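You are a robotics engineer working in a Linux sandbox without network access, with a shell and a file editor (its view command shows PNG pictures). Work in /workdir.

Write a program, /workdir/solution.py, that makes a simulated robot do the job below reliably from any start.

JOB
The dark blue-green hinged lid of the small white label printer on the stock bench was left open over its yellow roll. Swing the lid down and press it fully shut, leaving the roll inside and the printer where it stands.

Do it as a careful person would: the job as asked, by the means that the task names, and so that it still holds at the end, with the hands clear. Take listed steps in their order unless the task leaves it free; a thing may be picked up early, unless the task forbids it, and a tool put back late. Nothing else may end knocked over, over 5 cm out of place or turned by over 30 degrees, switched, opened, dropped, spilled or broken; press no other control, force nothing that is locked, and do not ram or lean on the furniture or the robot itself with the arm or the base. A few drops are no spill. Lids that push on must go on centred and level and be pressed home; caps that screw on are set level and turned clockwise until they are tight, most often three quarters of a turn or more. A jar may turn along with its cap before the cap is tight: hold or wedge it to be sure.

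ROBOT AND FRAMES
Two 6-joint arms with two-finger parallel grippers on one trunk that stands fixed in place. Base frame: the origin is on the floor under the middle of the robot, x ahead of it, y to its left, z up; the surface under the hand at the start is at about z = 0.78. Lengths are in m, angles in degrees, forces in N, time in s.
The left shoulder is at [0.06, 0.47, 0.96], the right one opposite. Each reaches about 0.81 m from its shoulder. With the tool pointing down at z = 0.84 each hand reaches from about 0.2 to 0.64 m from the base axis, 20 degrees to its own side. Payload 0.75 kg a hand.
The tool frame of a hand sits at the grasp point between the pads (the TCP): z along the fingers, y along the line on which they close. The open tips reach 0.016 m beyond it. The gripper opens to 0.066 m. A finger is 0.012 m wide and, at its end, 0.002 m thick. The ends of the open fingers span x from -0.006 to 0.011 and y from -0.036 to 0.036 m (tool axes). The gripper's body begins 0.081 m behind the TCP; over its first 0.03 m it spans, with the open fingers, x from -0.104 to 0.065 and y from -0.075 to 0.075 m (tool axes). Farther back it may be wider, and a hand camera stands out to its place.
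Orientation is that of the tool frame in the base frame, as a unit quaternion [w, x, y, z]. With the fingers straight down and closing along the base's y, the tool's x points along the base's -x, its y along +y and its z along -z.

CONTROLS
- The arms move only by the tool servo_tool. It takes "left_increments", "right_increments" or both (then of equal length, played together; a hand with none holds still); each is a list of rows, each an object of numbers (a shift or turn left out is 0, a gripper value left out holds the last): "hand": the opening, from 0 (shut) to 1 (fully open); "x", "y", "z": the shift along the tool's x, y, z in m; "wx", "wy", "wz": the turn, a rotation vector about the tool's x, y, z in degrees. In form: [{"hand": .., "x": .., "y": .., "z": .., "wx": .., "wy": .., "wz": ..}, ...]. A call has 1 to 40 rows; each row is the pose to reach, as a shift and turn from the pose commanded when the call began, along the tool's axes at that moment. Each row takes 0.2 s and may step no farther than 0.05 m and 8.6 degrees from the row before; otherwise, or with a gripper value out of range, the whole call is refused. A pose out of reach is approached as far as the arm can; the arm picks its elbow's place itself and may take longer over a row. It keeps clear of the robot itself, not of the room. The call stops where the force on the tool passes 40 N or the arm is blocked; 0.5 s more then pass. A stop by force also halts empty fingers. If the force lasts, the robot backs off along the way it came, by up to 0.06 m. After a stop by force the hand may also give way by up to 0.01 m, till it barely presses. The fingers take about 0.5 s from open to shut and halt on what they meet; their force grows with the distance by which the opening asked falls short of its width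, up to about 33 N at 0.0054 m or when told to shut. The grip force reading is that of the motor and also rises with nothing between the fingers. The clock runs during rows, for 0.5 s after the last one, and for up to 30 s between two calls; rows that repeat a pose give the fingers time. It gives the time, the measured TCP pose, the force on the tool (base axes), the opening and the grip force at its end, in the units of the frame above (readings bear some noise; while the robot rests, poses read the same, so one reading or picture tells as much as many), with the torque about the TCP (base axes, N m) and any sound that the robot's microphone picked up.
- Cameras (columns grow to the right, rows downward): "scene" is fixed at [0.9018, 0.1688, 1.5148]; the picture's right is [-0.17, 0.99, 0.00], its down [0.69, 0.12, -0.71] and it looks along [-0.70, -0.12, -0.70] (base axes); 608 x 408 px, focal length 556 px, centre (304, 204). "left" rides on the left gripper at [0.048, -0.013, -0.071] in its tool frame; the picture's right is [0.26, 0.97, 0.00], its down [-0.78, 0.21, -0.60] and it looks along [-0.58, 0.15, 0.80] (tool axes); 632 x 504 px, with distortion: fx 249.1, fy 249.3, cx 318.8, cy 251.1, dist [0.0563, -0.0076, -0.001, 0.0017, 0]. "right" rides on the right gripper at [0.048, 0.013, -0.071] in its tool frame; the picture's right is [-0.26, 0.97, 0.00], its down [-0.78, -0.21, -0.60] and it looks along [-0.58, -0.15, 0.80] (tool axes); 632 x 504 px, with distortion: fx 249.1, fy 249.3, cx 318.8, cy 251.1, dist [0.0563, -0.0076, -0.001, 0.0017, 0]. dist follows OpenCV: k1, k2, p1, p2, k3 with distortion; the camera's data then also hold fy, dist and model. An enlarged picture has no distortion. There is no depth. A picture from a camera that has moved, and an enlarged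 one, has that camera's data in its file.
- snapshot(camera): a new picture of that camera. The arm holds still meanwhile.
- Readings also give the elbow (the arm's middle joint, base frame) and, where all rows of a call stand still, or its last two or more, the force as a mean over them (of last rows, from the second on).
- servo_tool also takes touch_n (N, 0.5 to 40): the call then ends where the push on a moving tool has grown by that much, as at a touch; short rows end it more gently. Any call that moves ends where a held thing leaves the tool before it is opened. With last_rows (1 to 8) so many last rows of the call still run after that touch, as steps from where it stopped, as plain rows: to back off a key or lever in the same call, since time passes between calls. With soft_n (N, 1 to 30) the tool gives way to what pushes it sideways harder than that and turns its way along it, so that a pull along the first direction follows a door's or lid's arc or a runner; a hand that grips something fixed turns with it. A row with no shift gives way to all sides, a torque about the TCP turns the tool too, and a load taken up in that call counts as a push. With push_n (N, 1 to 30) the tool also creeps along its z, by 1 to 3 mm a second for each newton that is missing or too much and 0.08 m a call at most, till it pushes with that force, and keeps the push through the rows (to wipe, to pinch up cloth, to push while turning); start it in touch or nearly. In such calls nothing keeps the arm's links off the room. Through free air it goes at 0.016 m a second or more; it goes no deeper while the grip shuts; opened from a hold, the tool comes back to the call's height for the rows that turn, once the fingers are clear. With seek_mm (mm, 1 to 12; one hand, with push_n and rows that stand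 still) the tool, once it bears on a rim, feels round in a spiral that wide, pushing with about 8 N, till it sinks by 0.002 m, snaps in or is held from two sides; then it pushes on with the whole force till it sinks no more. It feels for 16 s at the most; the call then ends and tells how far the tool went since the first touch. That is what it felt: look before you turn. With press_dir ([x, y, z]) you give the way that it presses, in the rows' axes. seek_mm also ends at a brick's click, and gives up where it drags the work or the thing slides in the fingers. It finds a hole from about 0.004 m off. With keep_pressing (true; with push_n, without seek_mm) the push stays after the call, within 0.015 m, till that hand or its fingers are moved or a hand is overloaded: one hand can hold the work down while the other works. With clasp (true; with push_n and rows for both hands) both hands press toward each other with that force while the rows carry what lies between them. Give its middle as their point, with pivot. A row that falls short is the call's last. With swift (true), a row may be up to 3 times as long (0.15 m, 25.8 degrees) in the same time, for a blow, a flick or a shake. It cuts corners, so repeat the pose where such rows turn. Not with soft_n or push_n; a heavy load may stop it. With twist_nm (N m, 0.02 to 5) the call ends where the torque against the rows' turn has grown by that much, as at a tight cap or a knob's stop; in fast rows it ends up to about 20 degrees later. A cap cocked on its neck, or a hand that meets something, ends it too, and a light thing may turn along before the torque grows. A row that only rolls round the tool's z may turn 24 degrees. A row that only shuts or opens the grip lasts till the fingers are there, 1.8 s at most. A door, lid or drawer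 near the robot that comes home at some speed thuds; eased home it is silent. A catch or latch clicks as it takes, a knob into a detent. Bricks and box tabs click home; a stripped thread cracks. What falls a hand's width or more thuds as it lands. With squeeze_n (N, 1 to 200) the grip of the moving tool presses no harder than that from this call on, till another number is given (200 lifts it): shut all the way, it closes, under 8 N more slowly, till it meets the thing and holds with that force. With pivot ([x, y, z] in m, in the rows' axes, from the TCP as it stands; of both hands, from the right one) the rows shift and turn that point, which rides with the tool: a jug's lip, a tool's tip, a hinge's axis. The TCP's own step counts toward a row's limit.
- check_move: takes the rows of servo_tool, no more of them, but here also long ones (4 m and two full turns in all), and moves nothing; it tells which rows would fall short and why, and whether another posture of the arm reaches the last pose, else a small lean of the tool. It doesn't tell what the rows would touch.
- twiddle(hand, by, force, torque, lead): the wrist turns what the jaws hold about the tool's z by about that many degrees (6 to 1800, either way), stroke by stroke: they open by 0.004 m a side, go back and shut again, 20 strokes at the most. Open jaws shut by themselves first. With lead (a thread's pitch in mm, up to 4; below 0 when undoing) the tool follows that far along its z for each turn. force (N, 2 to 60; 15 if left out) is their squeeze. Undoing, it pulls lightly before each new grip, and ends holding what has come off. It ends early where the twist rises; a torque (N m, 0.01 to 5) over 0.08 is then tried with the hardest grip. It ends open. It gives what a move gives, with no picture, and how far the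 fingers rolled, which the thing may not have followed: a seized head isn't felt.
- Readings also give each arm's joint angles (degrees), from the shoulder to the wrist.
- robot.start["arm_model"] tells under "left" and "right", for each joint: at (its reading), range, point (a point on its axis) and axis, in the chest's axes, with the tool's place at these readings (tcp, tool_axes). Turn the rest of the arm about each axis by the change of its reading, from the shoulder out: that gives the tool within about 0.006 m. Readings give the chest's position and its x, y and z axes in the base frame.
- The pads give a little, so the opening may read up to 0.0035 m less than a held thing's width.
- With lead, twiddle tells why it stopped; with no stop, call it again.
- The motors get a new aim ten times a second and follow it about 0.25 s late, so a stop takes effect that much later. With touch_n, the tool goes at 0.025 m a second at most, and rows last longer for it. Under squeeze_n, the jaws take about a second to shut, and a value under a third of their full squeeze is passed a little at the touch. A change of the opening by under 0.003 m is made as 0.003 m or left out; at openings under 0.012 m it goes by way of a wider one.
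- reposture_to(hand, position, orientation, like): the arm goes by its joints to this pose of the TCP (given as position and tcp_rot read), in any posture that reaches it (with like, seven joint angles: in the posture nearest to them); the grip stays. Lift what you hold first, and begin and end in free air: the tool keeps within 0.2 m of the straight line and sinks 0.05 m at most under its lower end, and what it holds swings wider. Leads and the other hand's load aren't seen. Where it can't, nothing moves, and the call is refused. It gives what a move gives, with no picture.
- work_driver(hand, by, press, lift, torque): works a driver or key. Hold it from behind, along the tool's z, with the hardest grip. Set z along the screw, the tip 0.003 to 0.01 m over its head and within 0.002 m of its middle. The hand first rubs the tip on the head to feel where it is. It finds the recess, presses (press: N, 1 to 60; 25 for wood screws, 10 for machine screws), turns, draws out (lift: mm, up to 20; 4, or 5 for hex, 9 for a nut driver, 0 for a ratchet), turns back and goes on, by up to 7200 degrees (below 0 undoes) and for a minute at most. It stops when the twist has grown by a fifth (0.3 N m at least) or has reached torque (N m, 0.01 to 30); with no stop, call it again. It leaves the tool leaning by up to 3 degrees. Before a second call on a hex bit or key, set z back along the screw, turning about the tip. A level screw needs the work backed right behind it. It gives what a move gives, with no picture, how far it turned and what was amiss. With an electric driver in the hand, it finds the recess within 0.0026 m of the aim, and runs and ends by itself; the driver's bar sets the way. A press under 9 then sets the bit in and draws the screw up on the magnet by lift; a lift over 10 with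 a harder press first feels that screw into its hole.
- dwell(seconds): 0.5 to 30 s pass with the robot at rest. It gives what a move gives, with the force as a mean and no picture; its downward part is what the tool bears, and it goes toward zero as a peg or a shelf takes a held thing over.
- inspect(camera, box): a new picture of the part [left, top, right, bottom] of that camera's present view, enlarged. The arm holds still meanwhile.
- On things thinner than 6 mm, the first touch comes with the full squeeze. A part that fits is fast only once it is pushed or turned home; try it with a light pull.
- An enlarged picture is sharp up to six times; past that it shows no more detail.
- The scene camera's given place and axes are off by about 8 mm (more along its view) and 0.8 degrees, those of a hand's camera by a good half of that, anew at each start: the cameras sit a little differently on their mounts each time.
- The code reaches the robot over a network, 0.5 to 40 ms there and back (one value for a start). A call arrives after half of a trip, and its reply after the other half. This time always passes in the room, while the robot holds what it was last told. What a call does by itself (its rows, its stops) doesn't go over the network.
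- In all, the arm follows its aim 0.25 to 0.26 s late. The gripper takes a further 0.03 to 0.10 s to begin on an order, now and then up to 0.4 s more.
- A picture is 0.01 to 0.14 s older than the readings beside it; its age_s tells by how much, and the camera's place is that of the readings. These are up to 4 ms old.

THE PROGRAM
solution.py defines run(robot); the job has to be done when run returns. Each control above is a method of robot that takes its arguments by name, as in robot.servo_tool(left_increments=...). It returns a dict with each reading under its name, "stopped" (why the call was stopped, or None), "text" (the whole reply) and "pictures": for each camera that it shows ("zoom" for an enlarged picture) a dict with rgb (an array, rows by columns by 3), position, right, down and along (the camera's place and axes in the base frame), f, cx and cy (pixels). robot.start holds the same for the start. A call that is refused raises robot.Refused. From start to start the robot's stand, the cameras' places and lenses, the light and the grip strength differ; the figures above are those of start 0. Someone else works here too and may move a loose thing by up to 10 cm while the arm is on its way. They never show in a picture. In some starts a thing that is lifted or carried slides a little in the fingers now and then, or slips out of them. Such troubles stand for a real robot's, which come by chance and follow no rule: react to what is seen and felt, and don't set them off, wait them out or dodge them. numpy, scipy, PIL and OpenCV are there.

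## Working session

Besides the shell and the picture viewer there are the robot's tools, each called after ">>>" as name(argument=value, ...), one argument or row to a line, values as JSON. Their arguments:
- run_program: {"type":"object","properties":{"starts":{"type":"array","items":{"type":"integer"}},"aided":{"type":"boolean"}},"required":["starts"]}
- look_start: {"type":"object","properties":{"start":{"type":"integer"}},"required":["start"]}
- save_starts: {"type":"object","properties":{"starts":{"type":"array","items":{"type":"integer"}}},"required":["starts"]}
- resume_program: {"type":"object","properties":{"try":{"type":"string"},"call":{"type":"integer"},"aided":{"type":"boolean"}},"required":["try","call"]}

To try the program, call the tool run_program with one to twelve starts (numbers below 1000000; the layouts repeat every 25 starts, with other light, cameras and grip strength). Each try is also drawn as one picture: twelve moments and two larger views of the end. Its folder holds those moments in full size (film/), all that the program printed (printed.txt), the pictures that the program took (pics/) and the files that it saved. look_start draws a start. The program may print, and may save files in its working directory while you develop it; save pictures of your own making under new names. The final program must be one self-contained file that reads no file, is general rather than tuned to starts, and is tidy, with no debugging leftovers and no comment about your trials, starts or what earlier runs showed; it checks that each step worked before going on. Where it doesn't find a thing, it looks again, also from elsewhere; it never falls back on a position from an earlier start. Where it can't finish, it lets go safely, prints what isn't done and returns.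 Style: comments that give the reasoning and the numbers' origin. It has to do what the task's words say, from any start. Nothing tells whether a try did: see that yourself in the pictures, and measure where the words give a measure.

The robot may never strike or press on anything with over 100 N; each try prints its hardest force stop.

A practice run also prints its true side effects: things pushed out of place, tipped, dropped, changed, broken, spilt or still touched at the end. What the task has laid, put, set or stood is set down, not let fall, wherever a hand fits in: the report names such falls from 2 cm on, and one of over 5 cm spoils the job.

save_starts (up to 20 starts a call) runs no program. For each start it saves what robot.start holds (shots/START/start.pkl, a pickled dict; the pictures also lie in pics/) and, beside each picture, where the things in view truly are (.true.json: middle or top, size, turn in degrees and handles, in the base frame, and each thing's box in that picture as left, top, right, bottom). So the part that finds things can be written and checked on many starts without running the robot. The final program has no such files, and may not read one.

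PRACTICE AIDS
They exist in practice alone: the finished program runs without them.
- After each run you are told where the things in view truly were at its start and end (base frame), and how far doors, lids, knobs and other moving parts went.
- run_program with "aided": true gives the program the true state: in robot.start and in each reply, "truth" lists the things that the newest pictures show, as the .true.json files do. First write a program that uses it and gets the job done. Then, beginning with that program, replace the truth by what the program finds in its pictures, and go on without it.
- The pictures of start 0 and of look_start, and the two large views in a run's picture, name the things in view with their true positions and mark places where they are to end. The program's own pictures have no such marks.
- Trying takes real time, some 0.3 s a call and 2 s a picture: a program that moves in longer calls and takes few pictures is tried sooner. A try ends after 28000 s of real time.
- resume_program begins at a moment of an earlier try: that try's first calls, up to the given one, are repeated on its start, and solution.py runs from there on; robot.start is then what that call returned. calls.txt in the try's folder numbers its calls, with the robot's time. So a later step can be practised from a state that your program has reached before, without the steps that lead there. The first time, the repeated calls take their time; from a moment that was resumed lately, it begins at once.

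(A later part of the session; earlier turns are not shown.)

View /workdir/pics/m_scene_0.png

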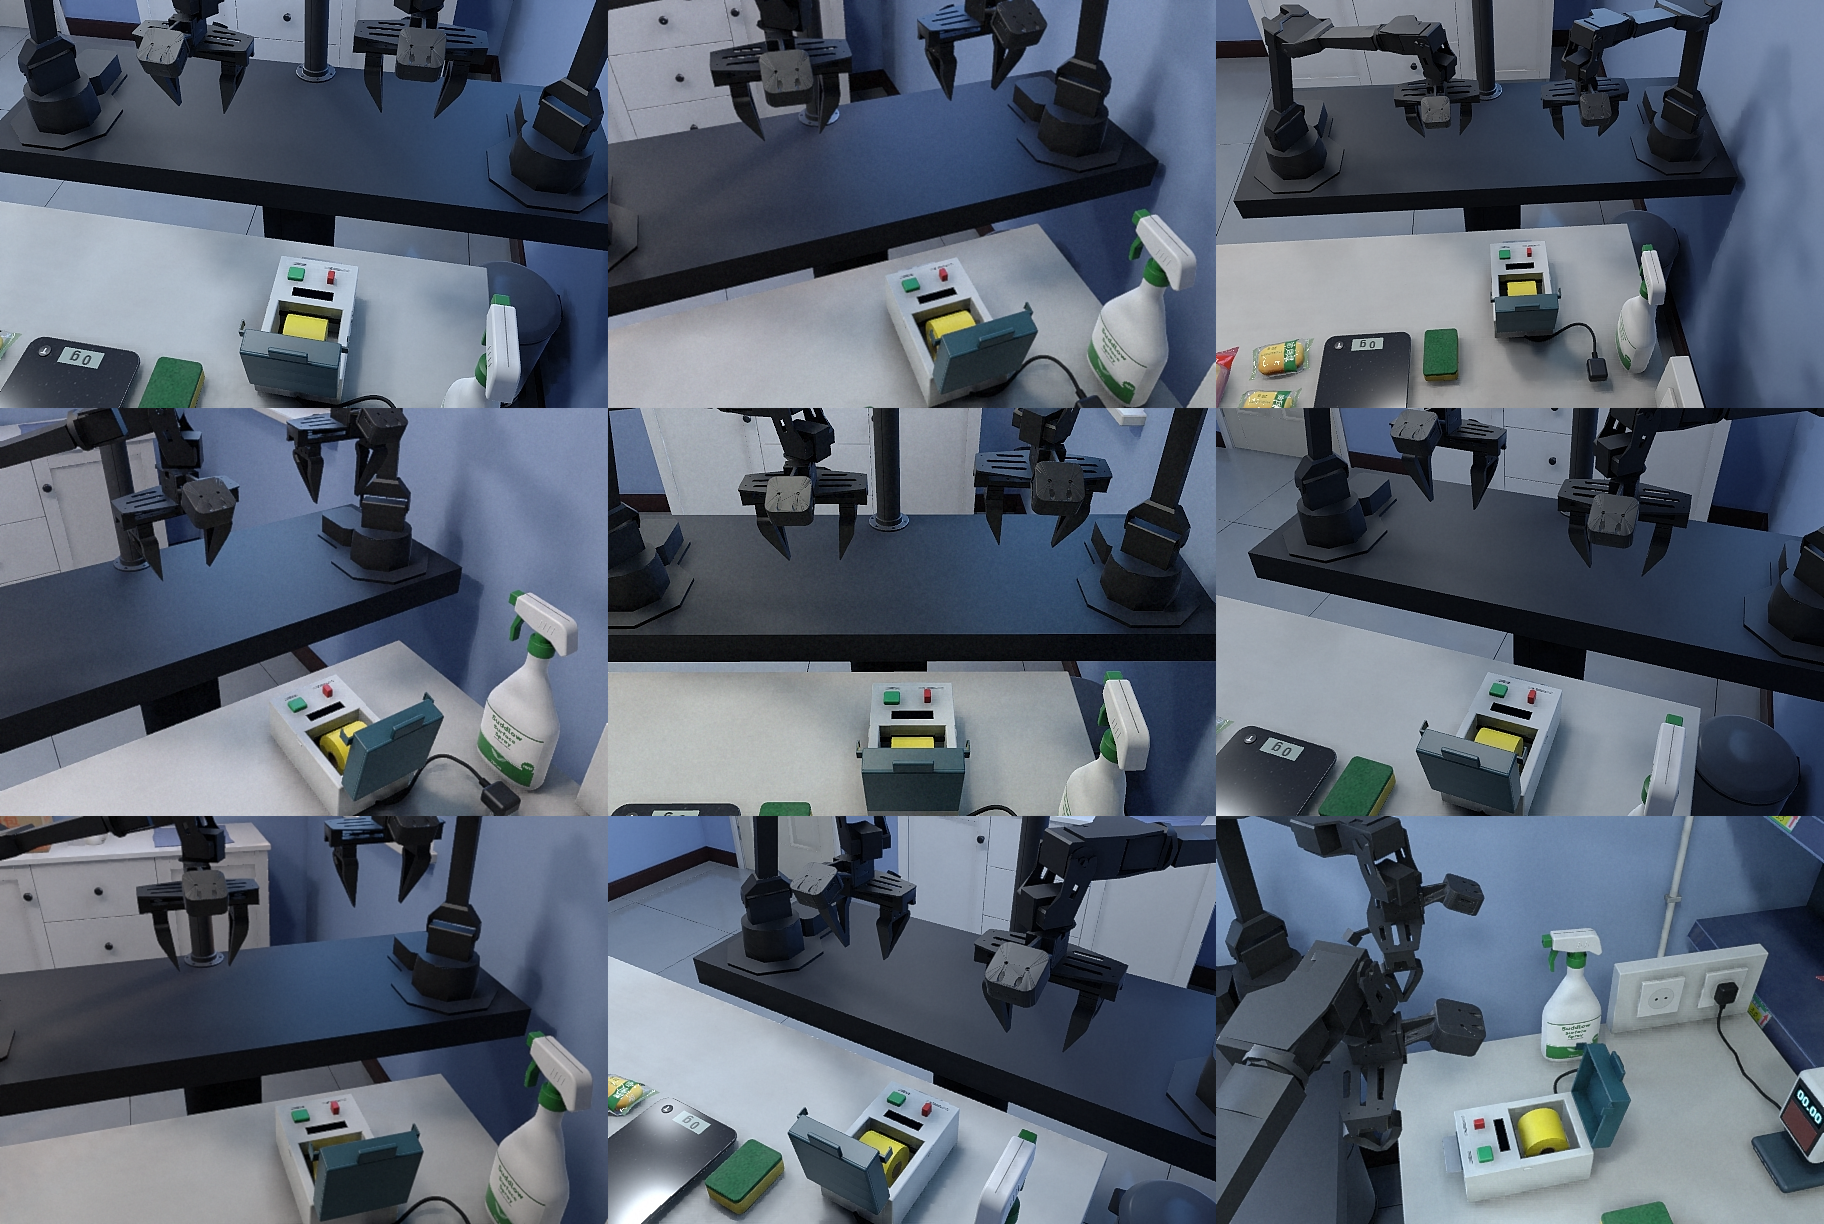

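View /workdir/pics/m_scene_9.png

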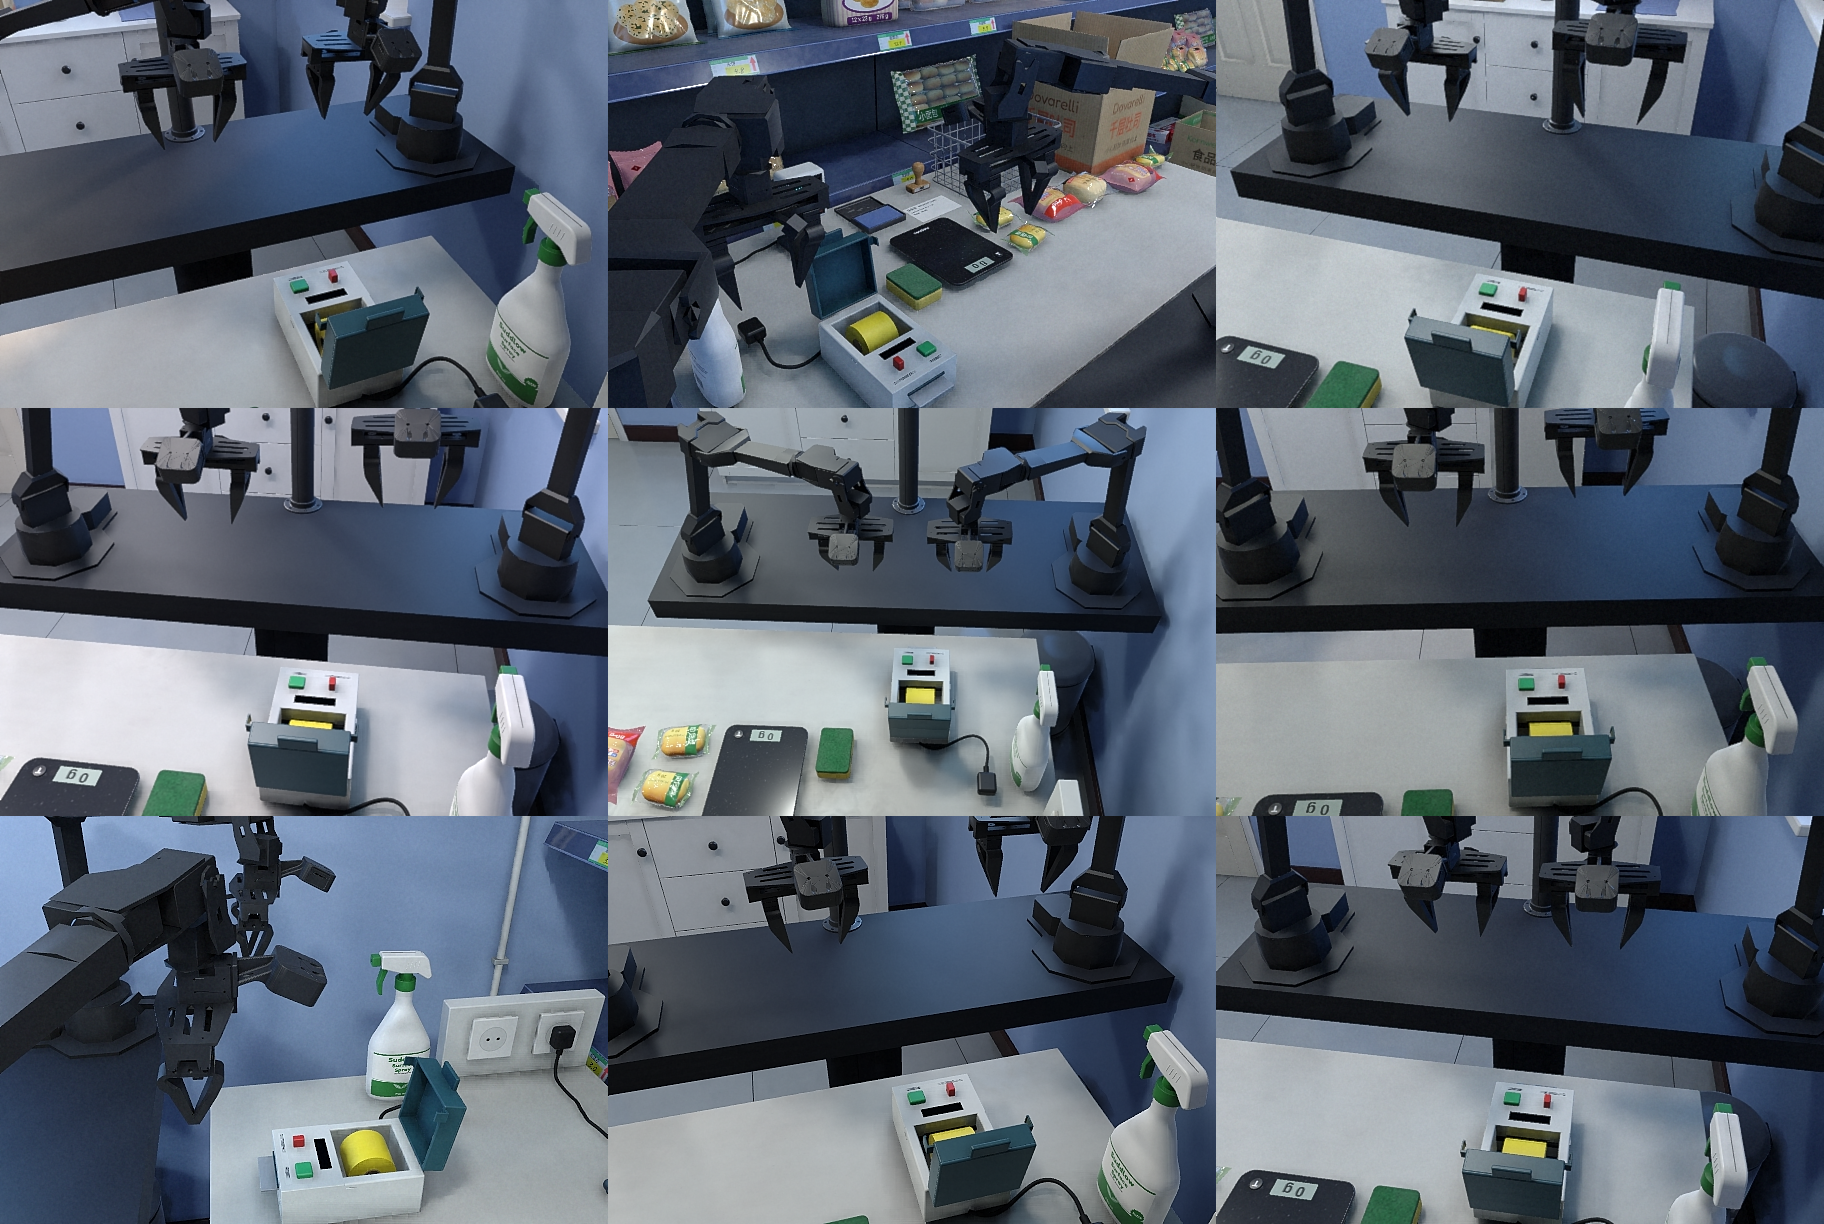

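View /workdir/pics/m_scene_18.png

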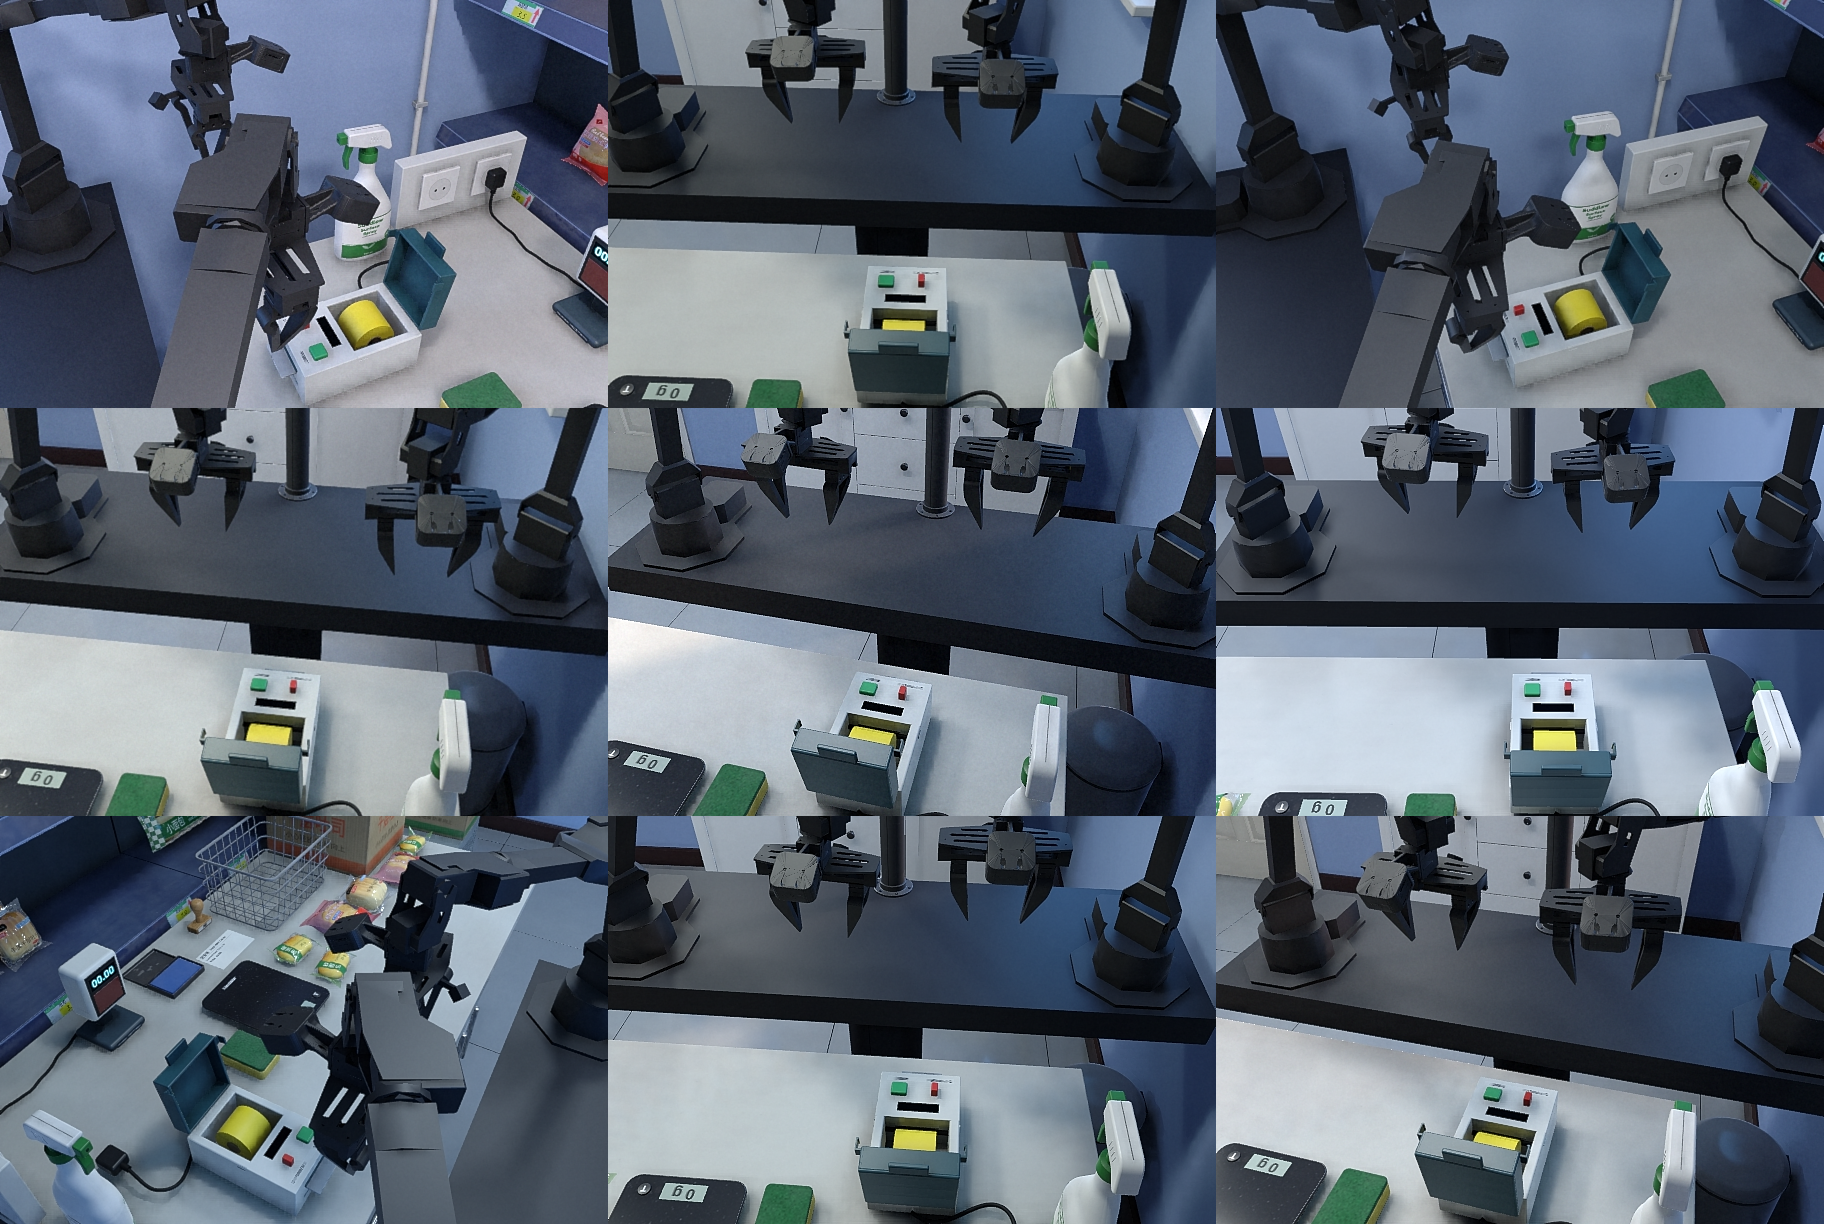

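```bash
cd /workdir; nproc; python3 -c "
import pickle,numpy as np,cv2,scipy
print(cv2.__version__,scipy.__version__,np.__version__)
for s in range(0,40):
    d=pickle.load(open(f'shots/{s}/start.pkl','rb'))
    print(s,d['left_position'],d['left_tcp_rot'],d['right_position'],d['right_tcp_rot'],d['chest position'],d['scene']['f'] if 'scene' in d else '',d['pictures']['right']['f'], d['pictures']['right']['rgb'].shape, d['arm_model']['right']['point'][1])
" | cut -c1-200
```

```text
2
4.12.0 1.16.1 2.3.5
0 [0.2919, 0.2018, 1.1023] [-0.003, 0.0, 1.0, 0.004] [0.2777, -0.0845, 1.0691] [-0.004, 0.0, 1.0, -0.006] [-0.0001, -0.0001, 0.96]  249.1 (504, 632, 3) [0.06, -0.47, 0.0]
1 [0.2586, 0.132, 1.1232] [-0.002, 0.0, 1.0, 0.005] [0.2702, -0.1055, 1.1142] [-0.002, 0.0, 1.0, -0.005] [-0.0, -0.0001, 0.9598]  249.1 (504, 632, 3) [0.06, -0.47, 0.0]
2 [0.3102, 0.1712, 1.1205] [-0.005, 0.001, 1.0, 0.005] [0.2753, -0.0912, 1.1065] [-0.004, -0.001, 1.0, -0.005] [0.0001, -0.0, 0.96]  249.1 (504, 632, 3) [0.06, -0.47, 0.0]
3 [0.2976, 0.1925, 1.129] [-0.003, 0.0, 1.0, 0.003] [0.2882, -0.0366, 1.0689] [-0.003, 0.0, 1.0, -0.006] [0.0, 0.0001, 0.96]  249.1 (504, 632, 3) [0.06, -0.47, 0.0]
4 [0.2991, 0.1906, 1.0995] [-0.003, 0.001, 1.0, 0.004] [0.2776, -0.0827, 1.0682] [-0.004, -0.001, 1.0, -0.007] [0.0001, -0.0, 0.96]  249.1 (504, 632, 3) [0.06, -0.47, 0.0]
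5 [0.3183, 0.1561, 1.0699] [-0.003, 0.0, 1.0, 0.005] [0.2747, -0.0946, 1.1016] [-0.004, 0.0, 1.0, -0.006] [-0.0, -0.0001, 0.96]  249.1 (504, 632, 3) [0.06, -0.47, 0.0]
6 [0.2925, 0.2005, 1.1408] [-0.002, 0.0, 1.0, 0.003] [0.2871, -0.0424, 1.0686] [-0.003, 0.001, 1.0, -0.006] [0.0002, 0.0001, 0.9601]  249.1 (504, 632, 3) [0.06, -0.47, 0.0]
7 [0.3563, 0.2203, 1.0696] [-0.005, 0.0, 1.0, 0.004] [0.2824, -0.0659, 1.0681] [-0.003, 0.0, 1.0, -0.006] [0.0, -0.0001, 0.96]  249.1 (504, 632, 3) [0.06, -0.47, 0.0]
8 [0.3099, 0.1734, 1.0699] [-0.003, 0.0, 1.0, 0.005] [0.2839, -0.0596, 1.0687] [-0.003, 0.0, 1.0, -0.006] [-0.0, 0.0001, 0.9599]  249.1 (504, 632, 3) [0.06, -0.47, 0.0]
9 [0.3033, 0.1827, 1.0703] [-0.003, 0.001, 1.0, 0.004] [0.2878, -0.0398, 1.068] [-0.004, 0.0, 1.0, -0.007] [-0.0, -0.0, 0.96]  249.1 (504, 632, 3) [0.06, -0.47, 0.0]
10 [0.3433, 0.2387, 1.0696] [-0.005, 0.001, 1.0, 0.003] [0.2819, -0.07, 1.0684] [-0.004, -0.001, 1.0, -0.006] [0.0, -0.0002, 0.9601]  249.1 (504, 632, 3) [0.06, -0.47, 0.0]
11 [0.314, 0.1649, 1.1196] [-0.004, 0.0, 1.0, 0.004] [0.2684, -0.1103, 1.069] [-0.003, -0.001, 1.0, -0.006] [-0.0, -0.0, 0.96]  249.1 (504, 632, 3) [0.06, -0.47, 0.0]
12 [0.2903, 0.2037, 1.113] [-0.004, 0.001, 1.0, 0.005] [0.2829, -0.0655, 1.0688] [-0.003, -0.001, 1.0, -0.006] [-0.0001, 0.0001, 0.9602]  249.1 (504, 632, 3) [0.06, -0.47, 0.0]
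13 [0.2639, 0.1228, 1.0696] [-0.003, 0.001, 1.0, 0.006] [0.2769, -0.0856, 1.0697] [-0.003, -0.001, 1.0, -0.004] [0.0001, 0.0, 0.9601]  249.1 (504, 632, 3) [0.06, -0.47, 0.0]
14 [0.2635, 0.1221, 1.1108] [-0.003, 0.0, 1.0, 0.005] [0.2695, -0.1068, 1.0692] [-0.003, 0.0, 1.0, -0.006] [0.0001, 0.0001, 0.9602]  249.1 (504, 632, 3) [0.06, -0.47, 0.0]
15 [0.345, 0.2375, 1.0701] [-0.005, 0.0, 1.0, 0.004] [0.2785, -0.0799, 1.0695] [-0.003, 0.0, 1.0, -0.005] [-0.0, 0.0001, 0.96]  249.1 (504, 632, 3) [0.06, -0.47, 0.0]
16 [0.3026, 0.1845, 1.128] [-0.004, 0.0, 1.0, 0.003] [0.2749, -0.0933, 1.0689] [-0.003, 0.0, 1.0, -0.005] [0.0, -0.0, 0.9599]  249.1 (504, 632, 3) [0.06, -0.47, 0.0]
17 [0.266, 0.1167, 1.0693] [-0.003, 0.0, 1.0, 0.006] [0.2768, -0.087, 1.069] [-0.002, 0.001, 1.0, -0.006] [0.0002, 0.0, 0.9601]  249.1 (504, 632, 3) [0.06, -0.47, 0.0]
18 [0.3014, 0.1871, 1.1178] [-0.003, 0.0, 1.0, 0.004] [0.2822, -0.0666, 1.0686] [-0.003, 0.0, 1.0, -0.007] [-0.0002, 0.0001, 0.9598]  249.1 (504, 632, 3) [0.06, -0.47, 0.0]
19 [0.3197, 0.1533, 1.07] [-0.003, 0.0, 1.0, 0.004] [0.2762, -0.0905, 1.0691] [-0.003, -0.001, 1.0, -0.006] [0.0, 0.0001, 0.9601]  249.1 (504, 632, 3) [0.06, -0.47, 0.0]
20 [0.2973, 0.1938, 1.1093] [-0.003, 0.001, 1.0, 0.003] [0.2832, -0.0608, 1.0677] [-0.004, 0.0, 1.0, -0.007] [0.0002, 0.0, 0.9601]  249.1 (504, 632, 3) [0.06, -0.47, 0.0]
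21 [0.348, 0.2332, 1.0706] [-0.003, 0.0, 1.0, 0.004] [0.281, -0.0713, 1.0682] [-0.003, 0.0, 1.0, -0.006] [0.0001, 0.0001, 0.96]  249.1 (504, 632, 3) [0.06, -0.47, 0.0]
22 [0.2974, 0.1929, 1.1051] [-0.005, 0.001, 1.0, 0.005] [0.2723, -0.1009, 1.0695] [-0.003, -0.001, 1.0, -0.005] [0.0002, -0.0, 0.9599]  249.1 (504, 632, 3) [0.06, -0.47, 0.0]
23 [0.2652, 0.1171, 1.0697] [-0.004, 0.001, 1.0, 0.005] [0.2673, -0.1128, 1.0943] [-0.003, 0.0, 1.0, -0.004] [0.0001, 0.0, 0.9599]  249.1 (504, 632, 3) [0.06, -0.47, 0.0]
24 [0.2646, 0.1196, 1.0691] [-0.003, 0.001, 1.0, 0.006] [0.2834, -0.0601, 1.068] [-0.004, -0.001, 1.0, -0.008] [-0.0, 0.0, 0.96]  249.1 (504, 632, 3) [0.06, -0.47, 0.0]
25 [0.3005, 0.1886, 1.1077] [-0.003, 0.0, 1.0, 0.005] [0.2874, -0.0401, 1.0683] [-0.004, 0.0, 1.0, -0.007] [-0.0002, 0.0002, 0.9599]  249.1 (504, 632, 3) [0.06, -0.47, 0.0]
26 [0.3179, 0.1571, 1.0692] [-0.004, 0.0, 1.0, 0.006] [0.2828, -0.065, 1.0697] [-0.003, -0.001, 1.0, -0.006] [-0.0001, 0.0001, 0.96]  249.1 (504, 632, 3) [0.06, -0.47, 0.0]
27 [0.2932, 0.1994, 1.1065] [-0.003, 0.001, 1.0, 0.004] [0.2783, -0.0827, 1.1] [-0.003, -0.001, 1.0, -0.004] [-0.0001, -0.0001, 0.96]  249.1 (504, 632, 3) [0.06, -0.47, 0.0]
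28 [0.3104, 0.1705, 1.0698] [-0.003, 0.001, 1.0, 0.004] [0.2786, -0.0836, 1.0977] [-0.003, 0.0, 1.0, -0.004] [0.0001, -0.0, 0.9601]  249.1 (504, 632, 3) [0.06, -0.47, 0.0]
29 [0.2653, 0.1176, 1.0701] [-0.003, 0.002, 1.0, 0.005] [0.2685, -0.1104, 1.1041] [-0.003, 0.0, 1.0, -0.006] [-0.0, -0.0001, 0.9601]  249.1 (504, 632, 3) [0.06, -0.47, 0.0]
30 [0.3079, 0.1764, 1.1022] [-0.004, 0.0, 1.0, 0.005] [0.2764, -0.0891, 1.0692] [-0.003, 0.001, 1.0, -0.006] [0.0001, 0.0, 0.9601]  249.1 (504, 632, 3) [0.06, -0.47, 0.0]
31 [0.3548, 0.2225, 1.0705] [-0.003, 0.002, 1.0, 0.003] [0.2855, -0.0526, 1.0686] [-0.003, 0.0, 1.0, -0.006] [-0.0002, 0.0, 0.9598]  249.1 (504, 632, 3) [0.06, -0.47, 0.0]
32 [0.3163, 0.1605, 1.0698] [-0.003, 0.0, 1.0, 0.005] [0.2787, -0.0806, 1.0684] [-0.004, 0.0, 1.0, -0.006] [-0.0001, -0.0001, 0.9602]  249.1 (504, 632, 3) [0.06, -0.47, 0.0]
33 [0.2651, 0.1192, 1.0696] [-0.003, 0.0, 1.0, 0.006] [0.2719, -0.1008, 1.0691] [-0.003, 0.001, 1.0, -0.005] [0.0002, -0.0002, 0.9599]  249.1 (504, 632, 3) [0.06, -0.47, 0.0]
34 [0.3037, 0.1827, 1.1217] [-0.004, 0.0, 1.0, 0.005] [0.2823, -0.0685, 1.0689] [-0.003, 0.001, 1.0, -0.006] [-0.0002, 0.0001, 0.9601]  249.1 (504, 632, 3) [0.06, -0.47, 0.0]
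35 [0.3138, 0.1643, 1.1056] [-0.004, 0.001, 1.0, 0.004] [0.2814, -0.07, 1.0685] [-0.003, 0.0, 1.0, -0.006] [0.0001, 0.0, 0.9599]  249.1 (504, 632, 3) [0.06, -0.47, 0.0]
36 [0.3154, 0.162, 1.0698] [-0.004, 0.0, 1.0, 0.004] [0.2778, -0.0838, 1.0683] [-0.004, -0.001, 1.0, -0.007] [0.0001, 0.0001, 0.9599]  249.1 (504, 632, 3) [0.06, -0.47, 0.0]
37 [0.4041, 0.3386, 1.0698] [-0.006, 0.001, 1.0, 0.004] [0.2774, -0.0868, 1.1046] [-0.003, -0.001, 1.0, -0.004] [0.0001, -0.0, 0.9601]  249.1 (504, 632, 3) [0.06, -0.47, 0.0]
38 [0.309, 0.1746, 1.0695] [-0.003, 0.0, 1.0, 0.006] [0.2718, -0.1017, 1.0701] [-0.003, -0.002, 1.0, -0.004] [-0.0, 0.0002, 0.9602]  249.1 (504, 632, 3) [0.06, -0.47, 0.0]
39 [0.313, 0.1672, 1.099] [-0.004, 0.001, 1.0, 0.004] [0.2817, -0.0699, 1.0964] [-0.003, 0.0, 1.0, -0.007] [-0.0, 0.0002, 0.9599]  249.1 (504, 632, 3) [0.06, -0.47, 0.0]
```

```bash
cd /workdir; cat > solution.py <<'E'
import numpy as np, pickle
from scipy.spatial.transform import Rotation as Rot

def pose(r,h):
    q=r[h+'_tcp_rot']; return np.array(r[h+'_position']),Rot.from_quat([q[1],q[2],q[3],q[0]])
def orient(az,lean,roll=0):
    return Rot.from_euler('z',az,degrees=True)*Rot.from_euler('y',180-lean,degrees=True)*Rot.from_euler('z',roll,degrees=True)
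def go(robot,r,h,p,R,hand=None):
    p0,R0=pose(r,h); d=R0.inv().apply(np.array(p)-p0); w=(R0.inv()*R).as_rotvec(degrees=True)
    n=int(max(np.linalg.norm(d)/0.025,np.linalg.norm(w)/6,1))+1
    rows=[]
    for i in range(1,n+1):
        t=i/n; row=dict(zip(('x','y','z','wx','wy','wz'),map(float,list(d*t)+list(w*t))))
        if hand is not None: row['hand']=hand
        rows.append(row)
    r=robot.servo_tool(**{h+'_increments':rows}); print(r['text']); print(list(r.keys()), list(r['pictures'].keys()))
    return r
def proj(c,P):
    d=np.array(P)-c['position']; z=d@c['along']; return np.array([c['cx']+c['f']*(d@c['right'])/z,c['cy']+c['f']*(d@c['down'])/z])
def run(robot):
    r=robot.start
    T={t['name']:t for t in r['truth']}
    pv=np.array(T['printer lid']['pivot'])
    c=r['pictures']['scene']; u=proj(c,pv+[-0.06,0,0.02])
    box=[int(max(0,u[0]-110)),int(max(0,u[1]-95)),int(min(608,u[0]+110)),int(min(408,u[1]+95))]
    z=robot.inspect(camera='scene',box=box); print(z['text']); print({k:(v if k!='rgb' else v.shape) for k,v in z['pictures']['zoom'].items()})
    r=go(robot,r,'left',pv+[-0.17,0.06,0.2],orient(-30,0),0)
    s=robot.snapshot(camera='left')
    r=go(robot,r,'left',pv+[-0.14,0.03,0.15],orient(-30,-5),1)
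    s=robot.snapshot(camera='left')
    z=robot.inspect(camera='left',box=[170,60,470,360])
    r=go(robot,r,'left',pv+[-0.02,0.02,0.17],orient(-33,30),0)
    s=robot.snapshot(camera='left')
    z=robot.inspect(camera='scene',box=box)
E
cp solution.py explore1.py
```

```text
(no output)
```

>>> run_program(
  starts=[15,0],
  aided=true,
)

```text
start 15: the program ran to its end; ended at 5 s after 9 calls; force stops 0; side effects: none; picture: runs/003_start15/film.png
truly, at the start (base frame, m): printer lid middle [0.572, 0.05, 0.906], turned to 100.1 degrees (shut 0.0, open 105.0); surface spray trigger middle [0.548, 0.26, 1.005], turned to -0.0 degrees (shut 0.0, open 20.0); print key middle [0.389, 0.02, 0.851], slid to -0.0 (shut 0.0, open 0.004); printer power switch middle [0.389, 0.072, 0.856], slid to 0.014 (shut 0.0, open 0.014); surface spray middle [0.585, 0.26, 0.915], turned 0.0 degrees; label printer middle [0.438, 0.05, 0.815], turned -90.0 degrees; label roll middle [0.483, 0.05, 0.826], turned 0.0 degrees; label printer cord middle [0.556, 0.137, 0.796]; label printer plug middle [0.64, 0.18, 0.801], turned -91.0 degrees; sponge middle [0.58, -0.115, 0.796]
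truly, at the end (base frame, m): printer lid middle [0.572, 0.05, 0.906], turned to 100.1 degrees (shut 0.0, open 105.0); label roll middle [0.483, 0.05, 0.826], turned 0.0 degrees; printer power switch middle [0.389, 0.072, 0.856], slid to 0.014 (shut 0.0, open 0.014); print key middle [0.389, 0.02, 0.851], slid to -0.0 (shut 0.0, open 0.004); label printer middle [0.438, 0.05, 0.815], turned -90.0 degrees; label printer cord middle [0.556, 0.137, 0.796]; surface spray middle [0.585, 0.26, 0.915], turned 0.0 degrees; label printer plug middle [0.64, 0.18, 0.801], turned -91.0 degrees; sponge middle [0.58, -0.115, 0.796]; top drawer middle [0.511, 0.055, 0.671], slid to 0.0 (shut 0.0, open 0.475); price checker middle [0.863, -0.05, 0.868], turned -90.0 degrees; kitchen scale middle [0.635, -0.26, 0.789], turned -90.0 degrees; price checker cord middle [0.894, 0.123, 0.788]; price checker plug middle [0.89, 0.272, 0.865], turned 0.0 degrees; kitchen scale tare button middle [0.549, -0.315, 0.799], slid to -0.0 (shut 0.0, open 0.002); second drawer middle [0.511, 0.055, 0.553], slid to 0.0 (shut 0.0, open 0.475)
truly, parts that move: printer lid turns from 0 (shut) to 105 (open) degrees: 100.1 at the start, 100.1 to 100.1 on the way, 100.1 at the end; surface spray trigger turns from 0 (shut) to 20 (open) degrees: -0 at the start, -0 to -0 on the way, -0 at the end; print key slides from 0 (shut) to 4 (open) mm: -0 at the start, -0 to -0 on the way, -0 at the end; printer power switch slides from 0 (shut) to 14 (open) mm: 14 at the start, 14 to 14 on the way, 14 at the end; top drawer slides from 0 (shut) to 475 (open) mm: 0 at the start, 0 to 0 on the way, 0 at the end; kitchen scale tare button slides from 0 (shut) to 2 (open) mm: -0 at the start, -0 to -0 on the way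, -0 at the end; second drawer slides from 0 (shut) to 475 (open) mm: 0 at the start, 0 to 0 on the way, 0 at the end
width', 'right_finger_force', 'right_joint angles', 'right_elbow', "left joints allow a turn about the tool's z of", 'chest position', 'chest axes', 'truth', 'pictures'] []
time_s: 3.1
left_position: [0.4002, 0.0761, 1.0014]
left_tcp_rot: [-0.039, 0.263, 0.964, 0.013]
left_force: [-19.7, 20.1, -9.1]
left_torque: [-0.15, -0.28, 0.05]
left_width: 0.0658
left_finger_force: 0.0
left_joint angles: [48.7, 40.7, 0.0, 39.3, 1.3, 104.6, 18.5]
left_elbow: [0.2191, 0.289, 1.1482]
right_position: [0.2785, -0.0799, 1.0695]
right_tcp_rot: [-0.003, 0.0, 1.0, -0.005]
right_force: [-2.3, -3.1, -3.2]
right_torque: [0.3, -0.07, 0.03]
right_width: 0.0661
right_finger_force: 0.1
right_joint angles: [60.7, 18.7, 0.0, 62.8, 0.0, 99.1, 60.7]
right_elbow: [0.1348, -0.3369, 1.225]
left joints allow a turn about the tool's z of: [190.0, -150.0]
chest position: [-0.0, 0.0001, 0.96]
chest axes: [[1.0, 0.0, 0.0], [0.0, 1.0, 0.0], [0.0, 0.0, 1.0]]
['stopped', 'text', 'time_s', 'left_position', 'left_tcp_rot', 'left_force', 'left_torque', 'left_width', 'left_finger_force', 'left_joint angles', 'left_elbow', 'right_position', 'right_tcp_rot', 'right_force', 'right_torque', 'right_width', 'right_finger_force', 'right_joint angles', 'right_elbow', "left joints allow a turn about the tool's z of", 'chest position', 'chest axes', 'truth', 'pictures'] []
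time_s: 5.0
left_position: [0.524, 0.0656, 0.9996]
left_tcp_rot: [0.227, 0.274, 0.932, -0.071]
left_force: [21.1, -19.4, 4.8]
left_torque: [0.08, 0.25, 0.02]
left_width: 0.0
left_finger_force: 25.4
left_joint angles: [42.4, 35.9, 0.0, 52.4, -4.4, 64.5, 10.4]
left_elbow: [0.2258, 0.3191, 1.168]
right_position: [0.2785, -0.0799, 1.0695]
right_tcp_rot: [-0.003, 0.0, 1.0, -0.005]
right_force: [-1.4, -3.3, -3.5]
right_torque: [0.33, -0.06, 0.01]
right_width: 0.0661
right_finger_force: 0.0
right_joint angles: [60.7, 18.7, 0.0, 62.8, 0.0, 99.1, 60.7]
right_elbow: [0.1348, -0.3369, 1.225]
left joints allow a turn about the tool's z of: [180.0, -160.0]
chest position: [-0.0, 0.0001, 0.96]
chest axes: [[1.0, 0.0, 0.0], [0.0, 1.0, 0.0], [0.0, 0.0, 1.0]]
['stopped', 'text', 'time_s', 'left_position', 'left_tcp_rot', 'left_force', 'left_torque', 'left_width', 'left_finger_force', 'left_joint angles', 'left_elbow', 'right_position', 'right_tcp_rot', 'right_force', 'right_torque', 'right_width', 'right_finger_force', 'right_joint angles', 'right_elbow', "left joints allow a turn about the tool's z of", 'chest position', 'chest axes', 'truth', 'pictures'] []

start 0: the program ran to its end; ended at 5 s after 9 calls; force stops 0; side effects: none; picture: runs/003_start0/film.png
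truly, at the start (base frame, m): printer lid middle [0.572, 0.1, 0.906], turned to 100.1 degrees (shut 0.0, open 105.0); printer power switch middle [0.389, 0.122, 0.856], slid to 0.014 (shut 0.0, open 0.014); print key middle [0.389, 0.07, 0.851], slid to -0.0 (shut 0.0, open 0.004); surface spray trigger middle [0.548, 0.31, 1.005], turned to -0.0 degrees (shut 0.0, open 20.0); label printer middle [0.438, 0.1, 0.815], turned -90.0 degrees; label roll middle [0.483, 0.1, 0.826], turned 0.0 degrees; surface spray middle [0.585, 0.31, 0.915], turned 0.0 degrees; label printer cord middle [0.556, 0.187, 0.796]; sponge middle [0.58, -0.065, 0.796]; kitchen scale tare button middle [0.549, -0.265, 0.799], slid to -0.0 (shut 0.0, open 0.002)
truly, at the end (base frame, m): printer lid middle [0.572, 0.1, 0.906], turned to 100.1 degrees (shut 0.0, open 105.0); label roll middle [0.483, 0.1, 0.826], turned 0.0 degrees; surface spray trigger middle [0.548, 0.31, 1.005], turned to -0.0 degrees (shut 0.0, open 20.0); printer power switch middle [0.389, 0.122, 0.856], slid to 0.014 (shut 0.0, open 0.014); print key middle [0.389, 0.07, 0.851], slid to -0.0 (shut 0.0, open 0.004); label printer middle [0.438, 0.1, 0.815], turned -90.0 degrees; label printer cord middle [0.556, 0.187, 0.796]; surface spray middle [0.585, 0.31, 0.915], turned 0.0 degrees; label printer plug middle [0.64, 0.23, 0.801], turned -91.0 degrees; sponge middle [0.58, -0.065, 0.796]; top drawer middle [0.511, 0.105, 0.671], slid to 0.0 (shut 0.0, open 0.475); price checker middle [0.863, 0.0, 0.868], turned -90.0 degrees; kitchen scale middle [0.635, -0.21, 0.789], turned -90.0 degrees; kitchen scale tare button middle [0.549, -0.265, 0.799], slid to -0.0 (shut 0.0, open 0.002); price checker cord middle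 [0.894, 0.173, 0.788]; price checker plug middle [0.89, 0.322, 0.865], turned 0.0 degrees
truly, parts that move: printer lid turns from 0 (shut) to 105 (open) degrees: 100.1 at the start, 100.1 to 100.1 on the way, 100.1 at the end; printer power switch slides from 0 (shut) to 14 (open) mm: 14 at the start, 14 to 14 on the way, 14 at the end; print key slides from 0 (shut) to 4 (open) mm: -0 at the start, -0 to -0 on the way, -0 at the end; surface spray trigger turns from 0 (shut) to 20 (open) degrees: -0 at the start, -0 to -0 on the way, -0 at the end; kitchen scale tare button slides from 0 (shut) to 2 (open) mm: -0 at the start, -0 to -0 on the way, -0 at the end; top drawer slides from 0 (shut) to 475 (open) mm: 0 at the start, 0 to 0 on the way, 0 at the end
dth', 'right_finger_force', 'right_joint angles', 'right_elbow', "left joints allow a turn about the tool's z of", 'chest position', 'chest axes', 'truth', 'pictures'] []
time_s: 3.0
left_position: [0.4027, 0.1289, 1.0048]
left_tcp_rot: [-0.038, 0.26, 0.965, 0.008]
left_force: [-17.5, 15.4, -8.1]
left_torque: [-0.14, -0.31, 0.06]
left_width: 0.0659
left_finger_force: 0.0
left_joint angles: [44.3, 29.3, 0.0, 58.6, 1.3, 96.5, 14.2]
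left_elbow: [0.2019, 0.3311, 1.1928]
right_position: [0.2778, -0.0845, 1.0691]
right_tcp_rot: [-0.004, 0.0, 1.0, -0.006]
right_force: [4.6, 6.2, 4.2]
right_torque: [-0.26, 0.26, 0.01]
right_width: 0.0659
right_finger_force: 0.0
right_joint angles: [60.5, 17.8, 0.0, 64.3, 0.0, 98.7, 60.4]
right_elbow: [0.1329, -0.3409, 1.2271]
left joints allow a turn about the tool's z of: [190.0, -160.0]
chest position: [-0.0001, -0.0001, 0.96]
chest axes: [[1.0, 0.0, 0.0], [0.0, 1.0, 0.0], [0.0, 0.0, 1.0]]
['stopped', 'text', 'time_s', 'left_position', 'left_tcp_rot', 'left_force', 'left_torque', 'left_width', 'left_finger_force', 'left_joint angles', 'left_elbow', 'right_position', 'right_tcp_rot', 'right_force', 'right_torque', 'right_width', 'right_finger_force', 'right_joint angles', 'right_elbow', "left joints allow a turn about the tool's z of", 'chest position', 'chest axes', 'truth', 'pictures'] []
time_s: 4.8
left_position: [0.5248, 0.1182, 1.0004]
left_tcp_rot: [0.23, 0.275, 0.931, -0.068]
left_force: [19.5, -15.3, 3.3]
left_torque: [0.1, 0.22, 0.07]
left_width: 0.0
left_finger_force: 25.6
left_joint angles: [37.9, 27.4, 0.0, 66.8, -2.8, 58.2, 5.8]
left_elbow: [0.2109, 0.353, 1.1987]
right_position: [0.2778, -0.0845, 1.0691]
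right_tcp_rot: [-0.004, 0.0, 1.0, -0.006]
right_force: [3.3, 6.3, 4.6]
right_torque: [-0.23, 0.28, 0.04]
right_width: 0.0659
right_finger_force: 0.0
right_joint angles: [60.5, 17.8, 0.0, 64.3, 0.0, 98.7, 60.4]
right_elbow: [0.1329, -0.3409, 1.2271]
left joints allow a turn about the tool's z of: [180.0, -170.0]
chest position: [-0.0001, -0.0001, 0.96]
chest axes: [[1.0, 0.0, 0.0], [0.0, 1.0, 0.0], [0.0, 0.0, 1.0]]
['stopped', 'text', 'time_s', 'left_position', 'left_tcp_rot', 'left_force', 'left_torque', 'left_width', 'left_finger_force', 'left_joint angles', 'left_elbow', 'right_position', 'right_tcp_rot', 'right_force', 'right_torque', 'right_width', 'right_finger_force', 'right_joint angles', 'right_elbow', "left joints allow a turn about the tool's z of", 'chest position', 'chest axes', 'truth', 'pictures'] []
```

```bash
cd /workdir; ls runs/003_start15 runs/003_start15/*/; head -c 2500 runs/003_start15/printed.txt; cat runs/003_start15/calls.txt | cut -c1-200
```

```text
runs/003_start15:
calls.txt
film
film.png
pics
printed.txt
solution.py

runs/003_start15/film/:
00_0s.png
01_0s.png
02_0s.png
03_5s.png
04_5s.png
05_5s.png
06_5s.png
07_5s.png
08_5s.png
09_5s.png
10_5s.png
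11_5s.png

runs/003_start15/pics/:
000_left.json
000_left.png
000_right.json
000_right.png
000_scene.json
000_scene.png
001_zoom.json
001_zoom.png
003_left.json
003_left.png
005_left.json
005_left.png
006_zoom.json
006_zoom.png
008_left.json
008_left.png
009_zoom.json
009_zoom.png
2.34 times; it has an f, cx and cy of its own
{'position': array([ 0.3091, -0.5281,  1.3984]), 'right': array([ 0.992 , -0.1262,  0.    ]), 'down': array([-0.061 , -0.4794, -0.8755]), 'along': array([ 0.1105,  0.8685, -0.4833]), 'f': 1314.2, 'cx': 137.5, 'cy': -70.3, 'age_s': 0.03, 'rgb': (408, 608, 3)}
time_s: 1.8
left_position: [0.3717, 0.1134, 1.0531]
left_tcp_rot: [0.0, 0.254, 0.967, 0.002]
left_force: [-13.1, 16.0, -9.2]
left_torque: [-0.16, -0.27, 0.01]
left_width: 0.0
left_finger_force: 25.7
left_joint angles: [48.9, 24.1, 0.0, 57.6, -0.1, 98.4, 19.4]
left_elbow: [0.176, 0.3372, 1.21]
right_position: [0.2785, -0.0799, 1.0695]
right_tcp_rot: [-0.003, 0.0, 1.0, -0.005]
right_force: [-3.5, -4.0, -2.8]
right_torque: [0.31, -0.07, -0.02]
right_width: 0.0661
right_finger_force: 0.1
right_joint angles: [60.7, 18.7, 0.0, 62.8, 0.0, 99.1, 60.7]
right_elbow: [0.1348, -0.3369, 1.225]
left joints allow a turn about the tool's z of: [190.0, -150.0]
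chest position: [-0.0, 0.0001, 0.96]
chest axes: [[1.0, 0.0, 0.0], [0.0, 1.0, 0.0], [0.0, 0.0, 1.0]]
['stopped', 'text', 'time_s', 'left_position', 'left_tcp_rot', 'left_force', 'left_torque', 'left_width', 'left_finger_force', 'left_joint angles', 'left_elbow', 'right_position', 'right_tcp_rot', 'right_force', 'right_torque', 'right_width', 'right_finger_force', 'right_joint angles', 'right_elbow', "left joints allow a turn about the tool's z of", 'chest position', 'chest axes', 'truth', 'pictures'] []
time_s: 3.1
left_position: [0.4002, 0.0761, 1.0014]
left_tcp_rot: [-0.039, 0.263, 0.964, 0.013]
left_force: [-19.7, 20.1, -9.1]
left_torque: [-0.15, -0.28, 0.05]
left_width: 0.0658
left_finger_force: 0.0
left_joint angles: [48.7, 40.7, 0.0, 39.3, 1.3, 104.6, 18.5]
left_elbow: [0.2191, 0.289, 1.1482]
right_position: [0.2785, -0.0799, 1.0695]
right_tcp_rot: [-0.003, 0.0, 1.0, -0.005]
right_force: [-2.3, -3.1, -3.2]
right_torque: [0.3, -0.07, 0.03]
right_width: 0.0661
right_finger_force: 0.1
right_joint angles: [60.7, 18.7, 0.0, 62.8, 0.0, 99.1, 60.7]
right_elbow: [0.1348, -0.3369, 1.225]
left joints allow a turn about the tool's z of: [190.0, -150.0]
chest position: [-0.0, 0.0001, 0.96]
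chest axes: [[1.0, 0.0, 0.0], [0.0, 1.0, 0.0], [0.0, 0.0, 1.0]]
['stopped', 'text', 'time_s', 'left_position', 'left_tcp_rot', 'left_force', 'left_torque', 'left_width', 'left_finger_force', 'left_joint angles', 'left_elbow', 'right_position', 'right_tcp_rot', 'right_force', 'right_torque', 'right_width', 'right_finger_force', 'right_join1 0.1 s inspect
2 1.8 s servo_tool
3 1.9 s snapshot
4 3.1 s servo_tool
5 3.1 s snapshot
6 3.2 s inspect
7 5.0 s servo_tool
8 5.0 s snapshot
9 5.0 s inspect
```

```bash
cd /workdir; cat > mont.py <<'E'
import sys
from PIL import Image
def mont(out,files,cols=3,w=632,h=504):
    rows=(len(files)+cols-1)//cols
    im=Image.new('RGB',(w*cols,h*rows))
    for i,f in enumerate(files):
        a=Image.open(f).convert('RGB') if isinstance(f,str) else Image.fromarray(f)
        s=min(w/a.width,h/a.height); a=a.resize((int(a.width*s),int(a.height*s)),Image.LANCZOS) if s!=1 else a
        im.paste(a,(i%cols*w,i//cols*h))
    im.save(out)
if __name__=='__main__': mont(sys.argv[1],sys.argv[3:],int(sys.argv[2]))
E
python3 mont.py pics/a.png 3 runs/003_start15/pics/00[1-9]*.png
```

```text
(no output)
```

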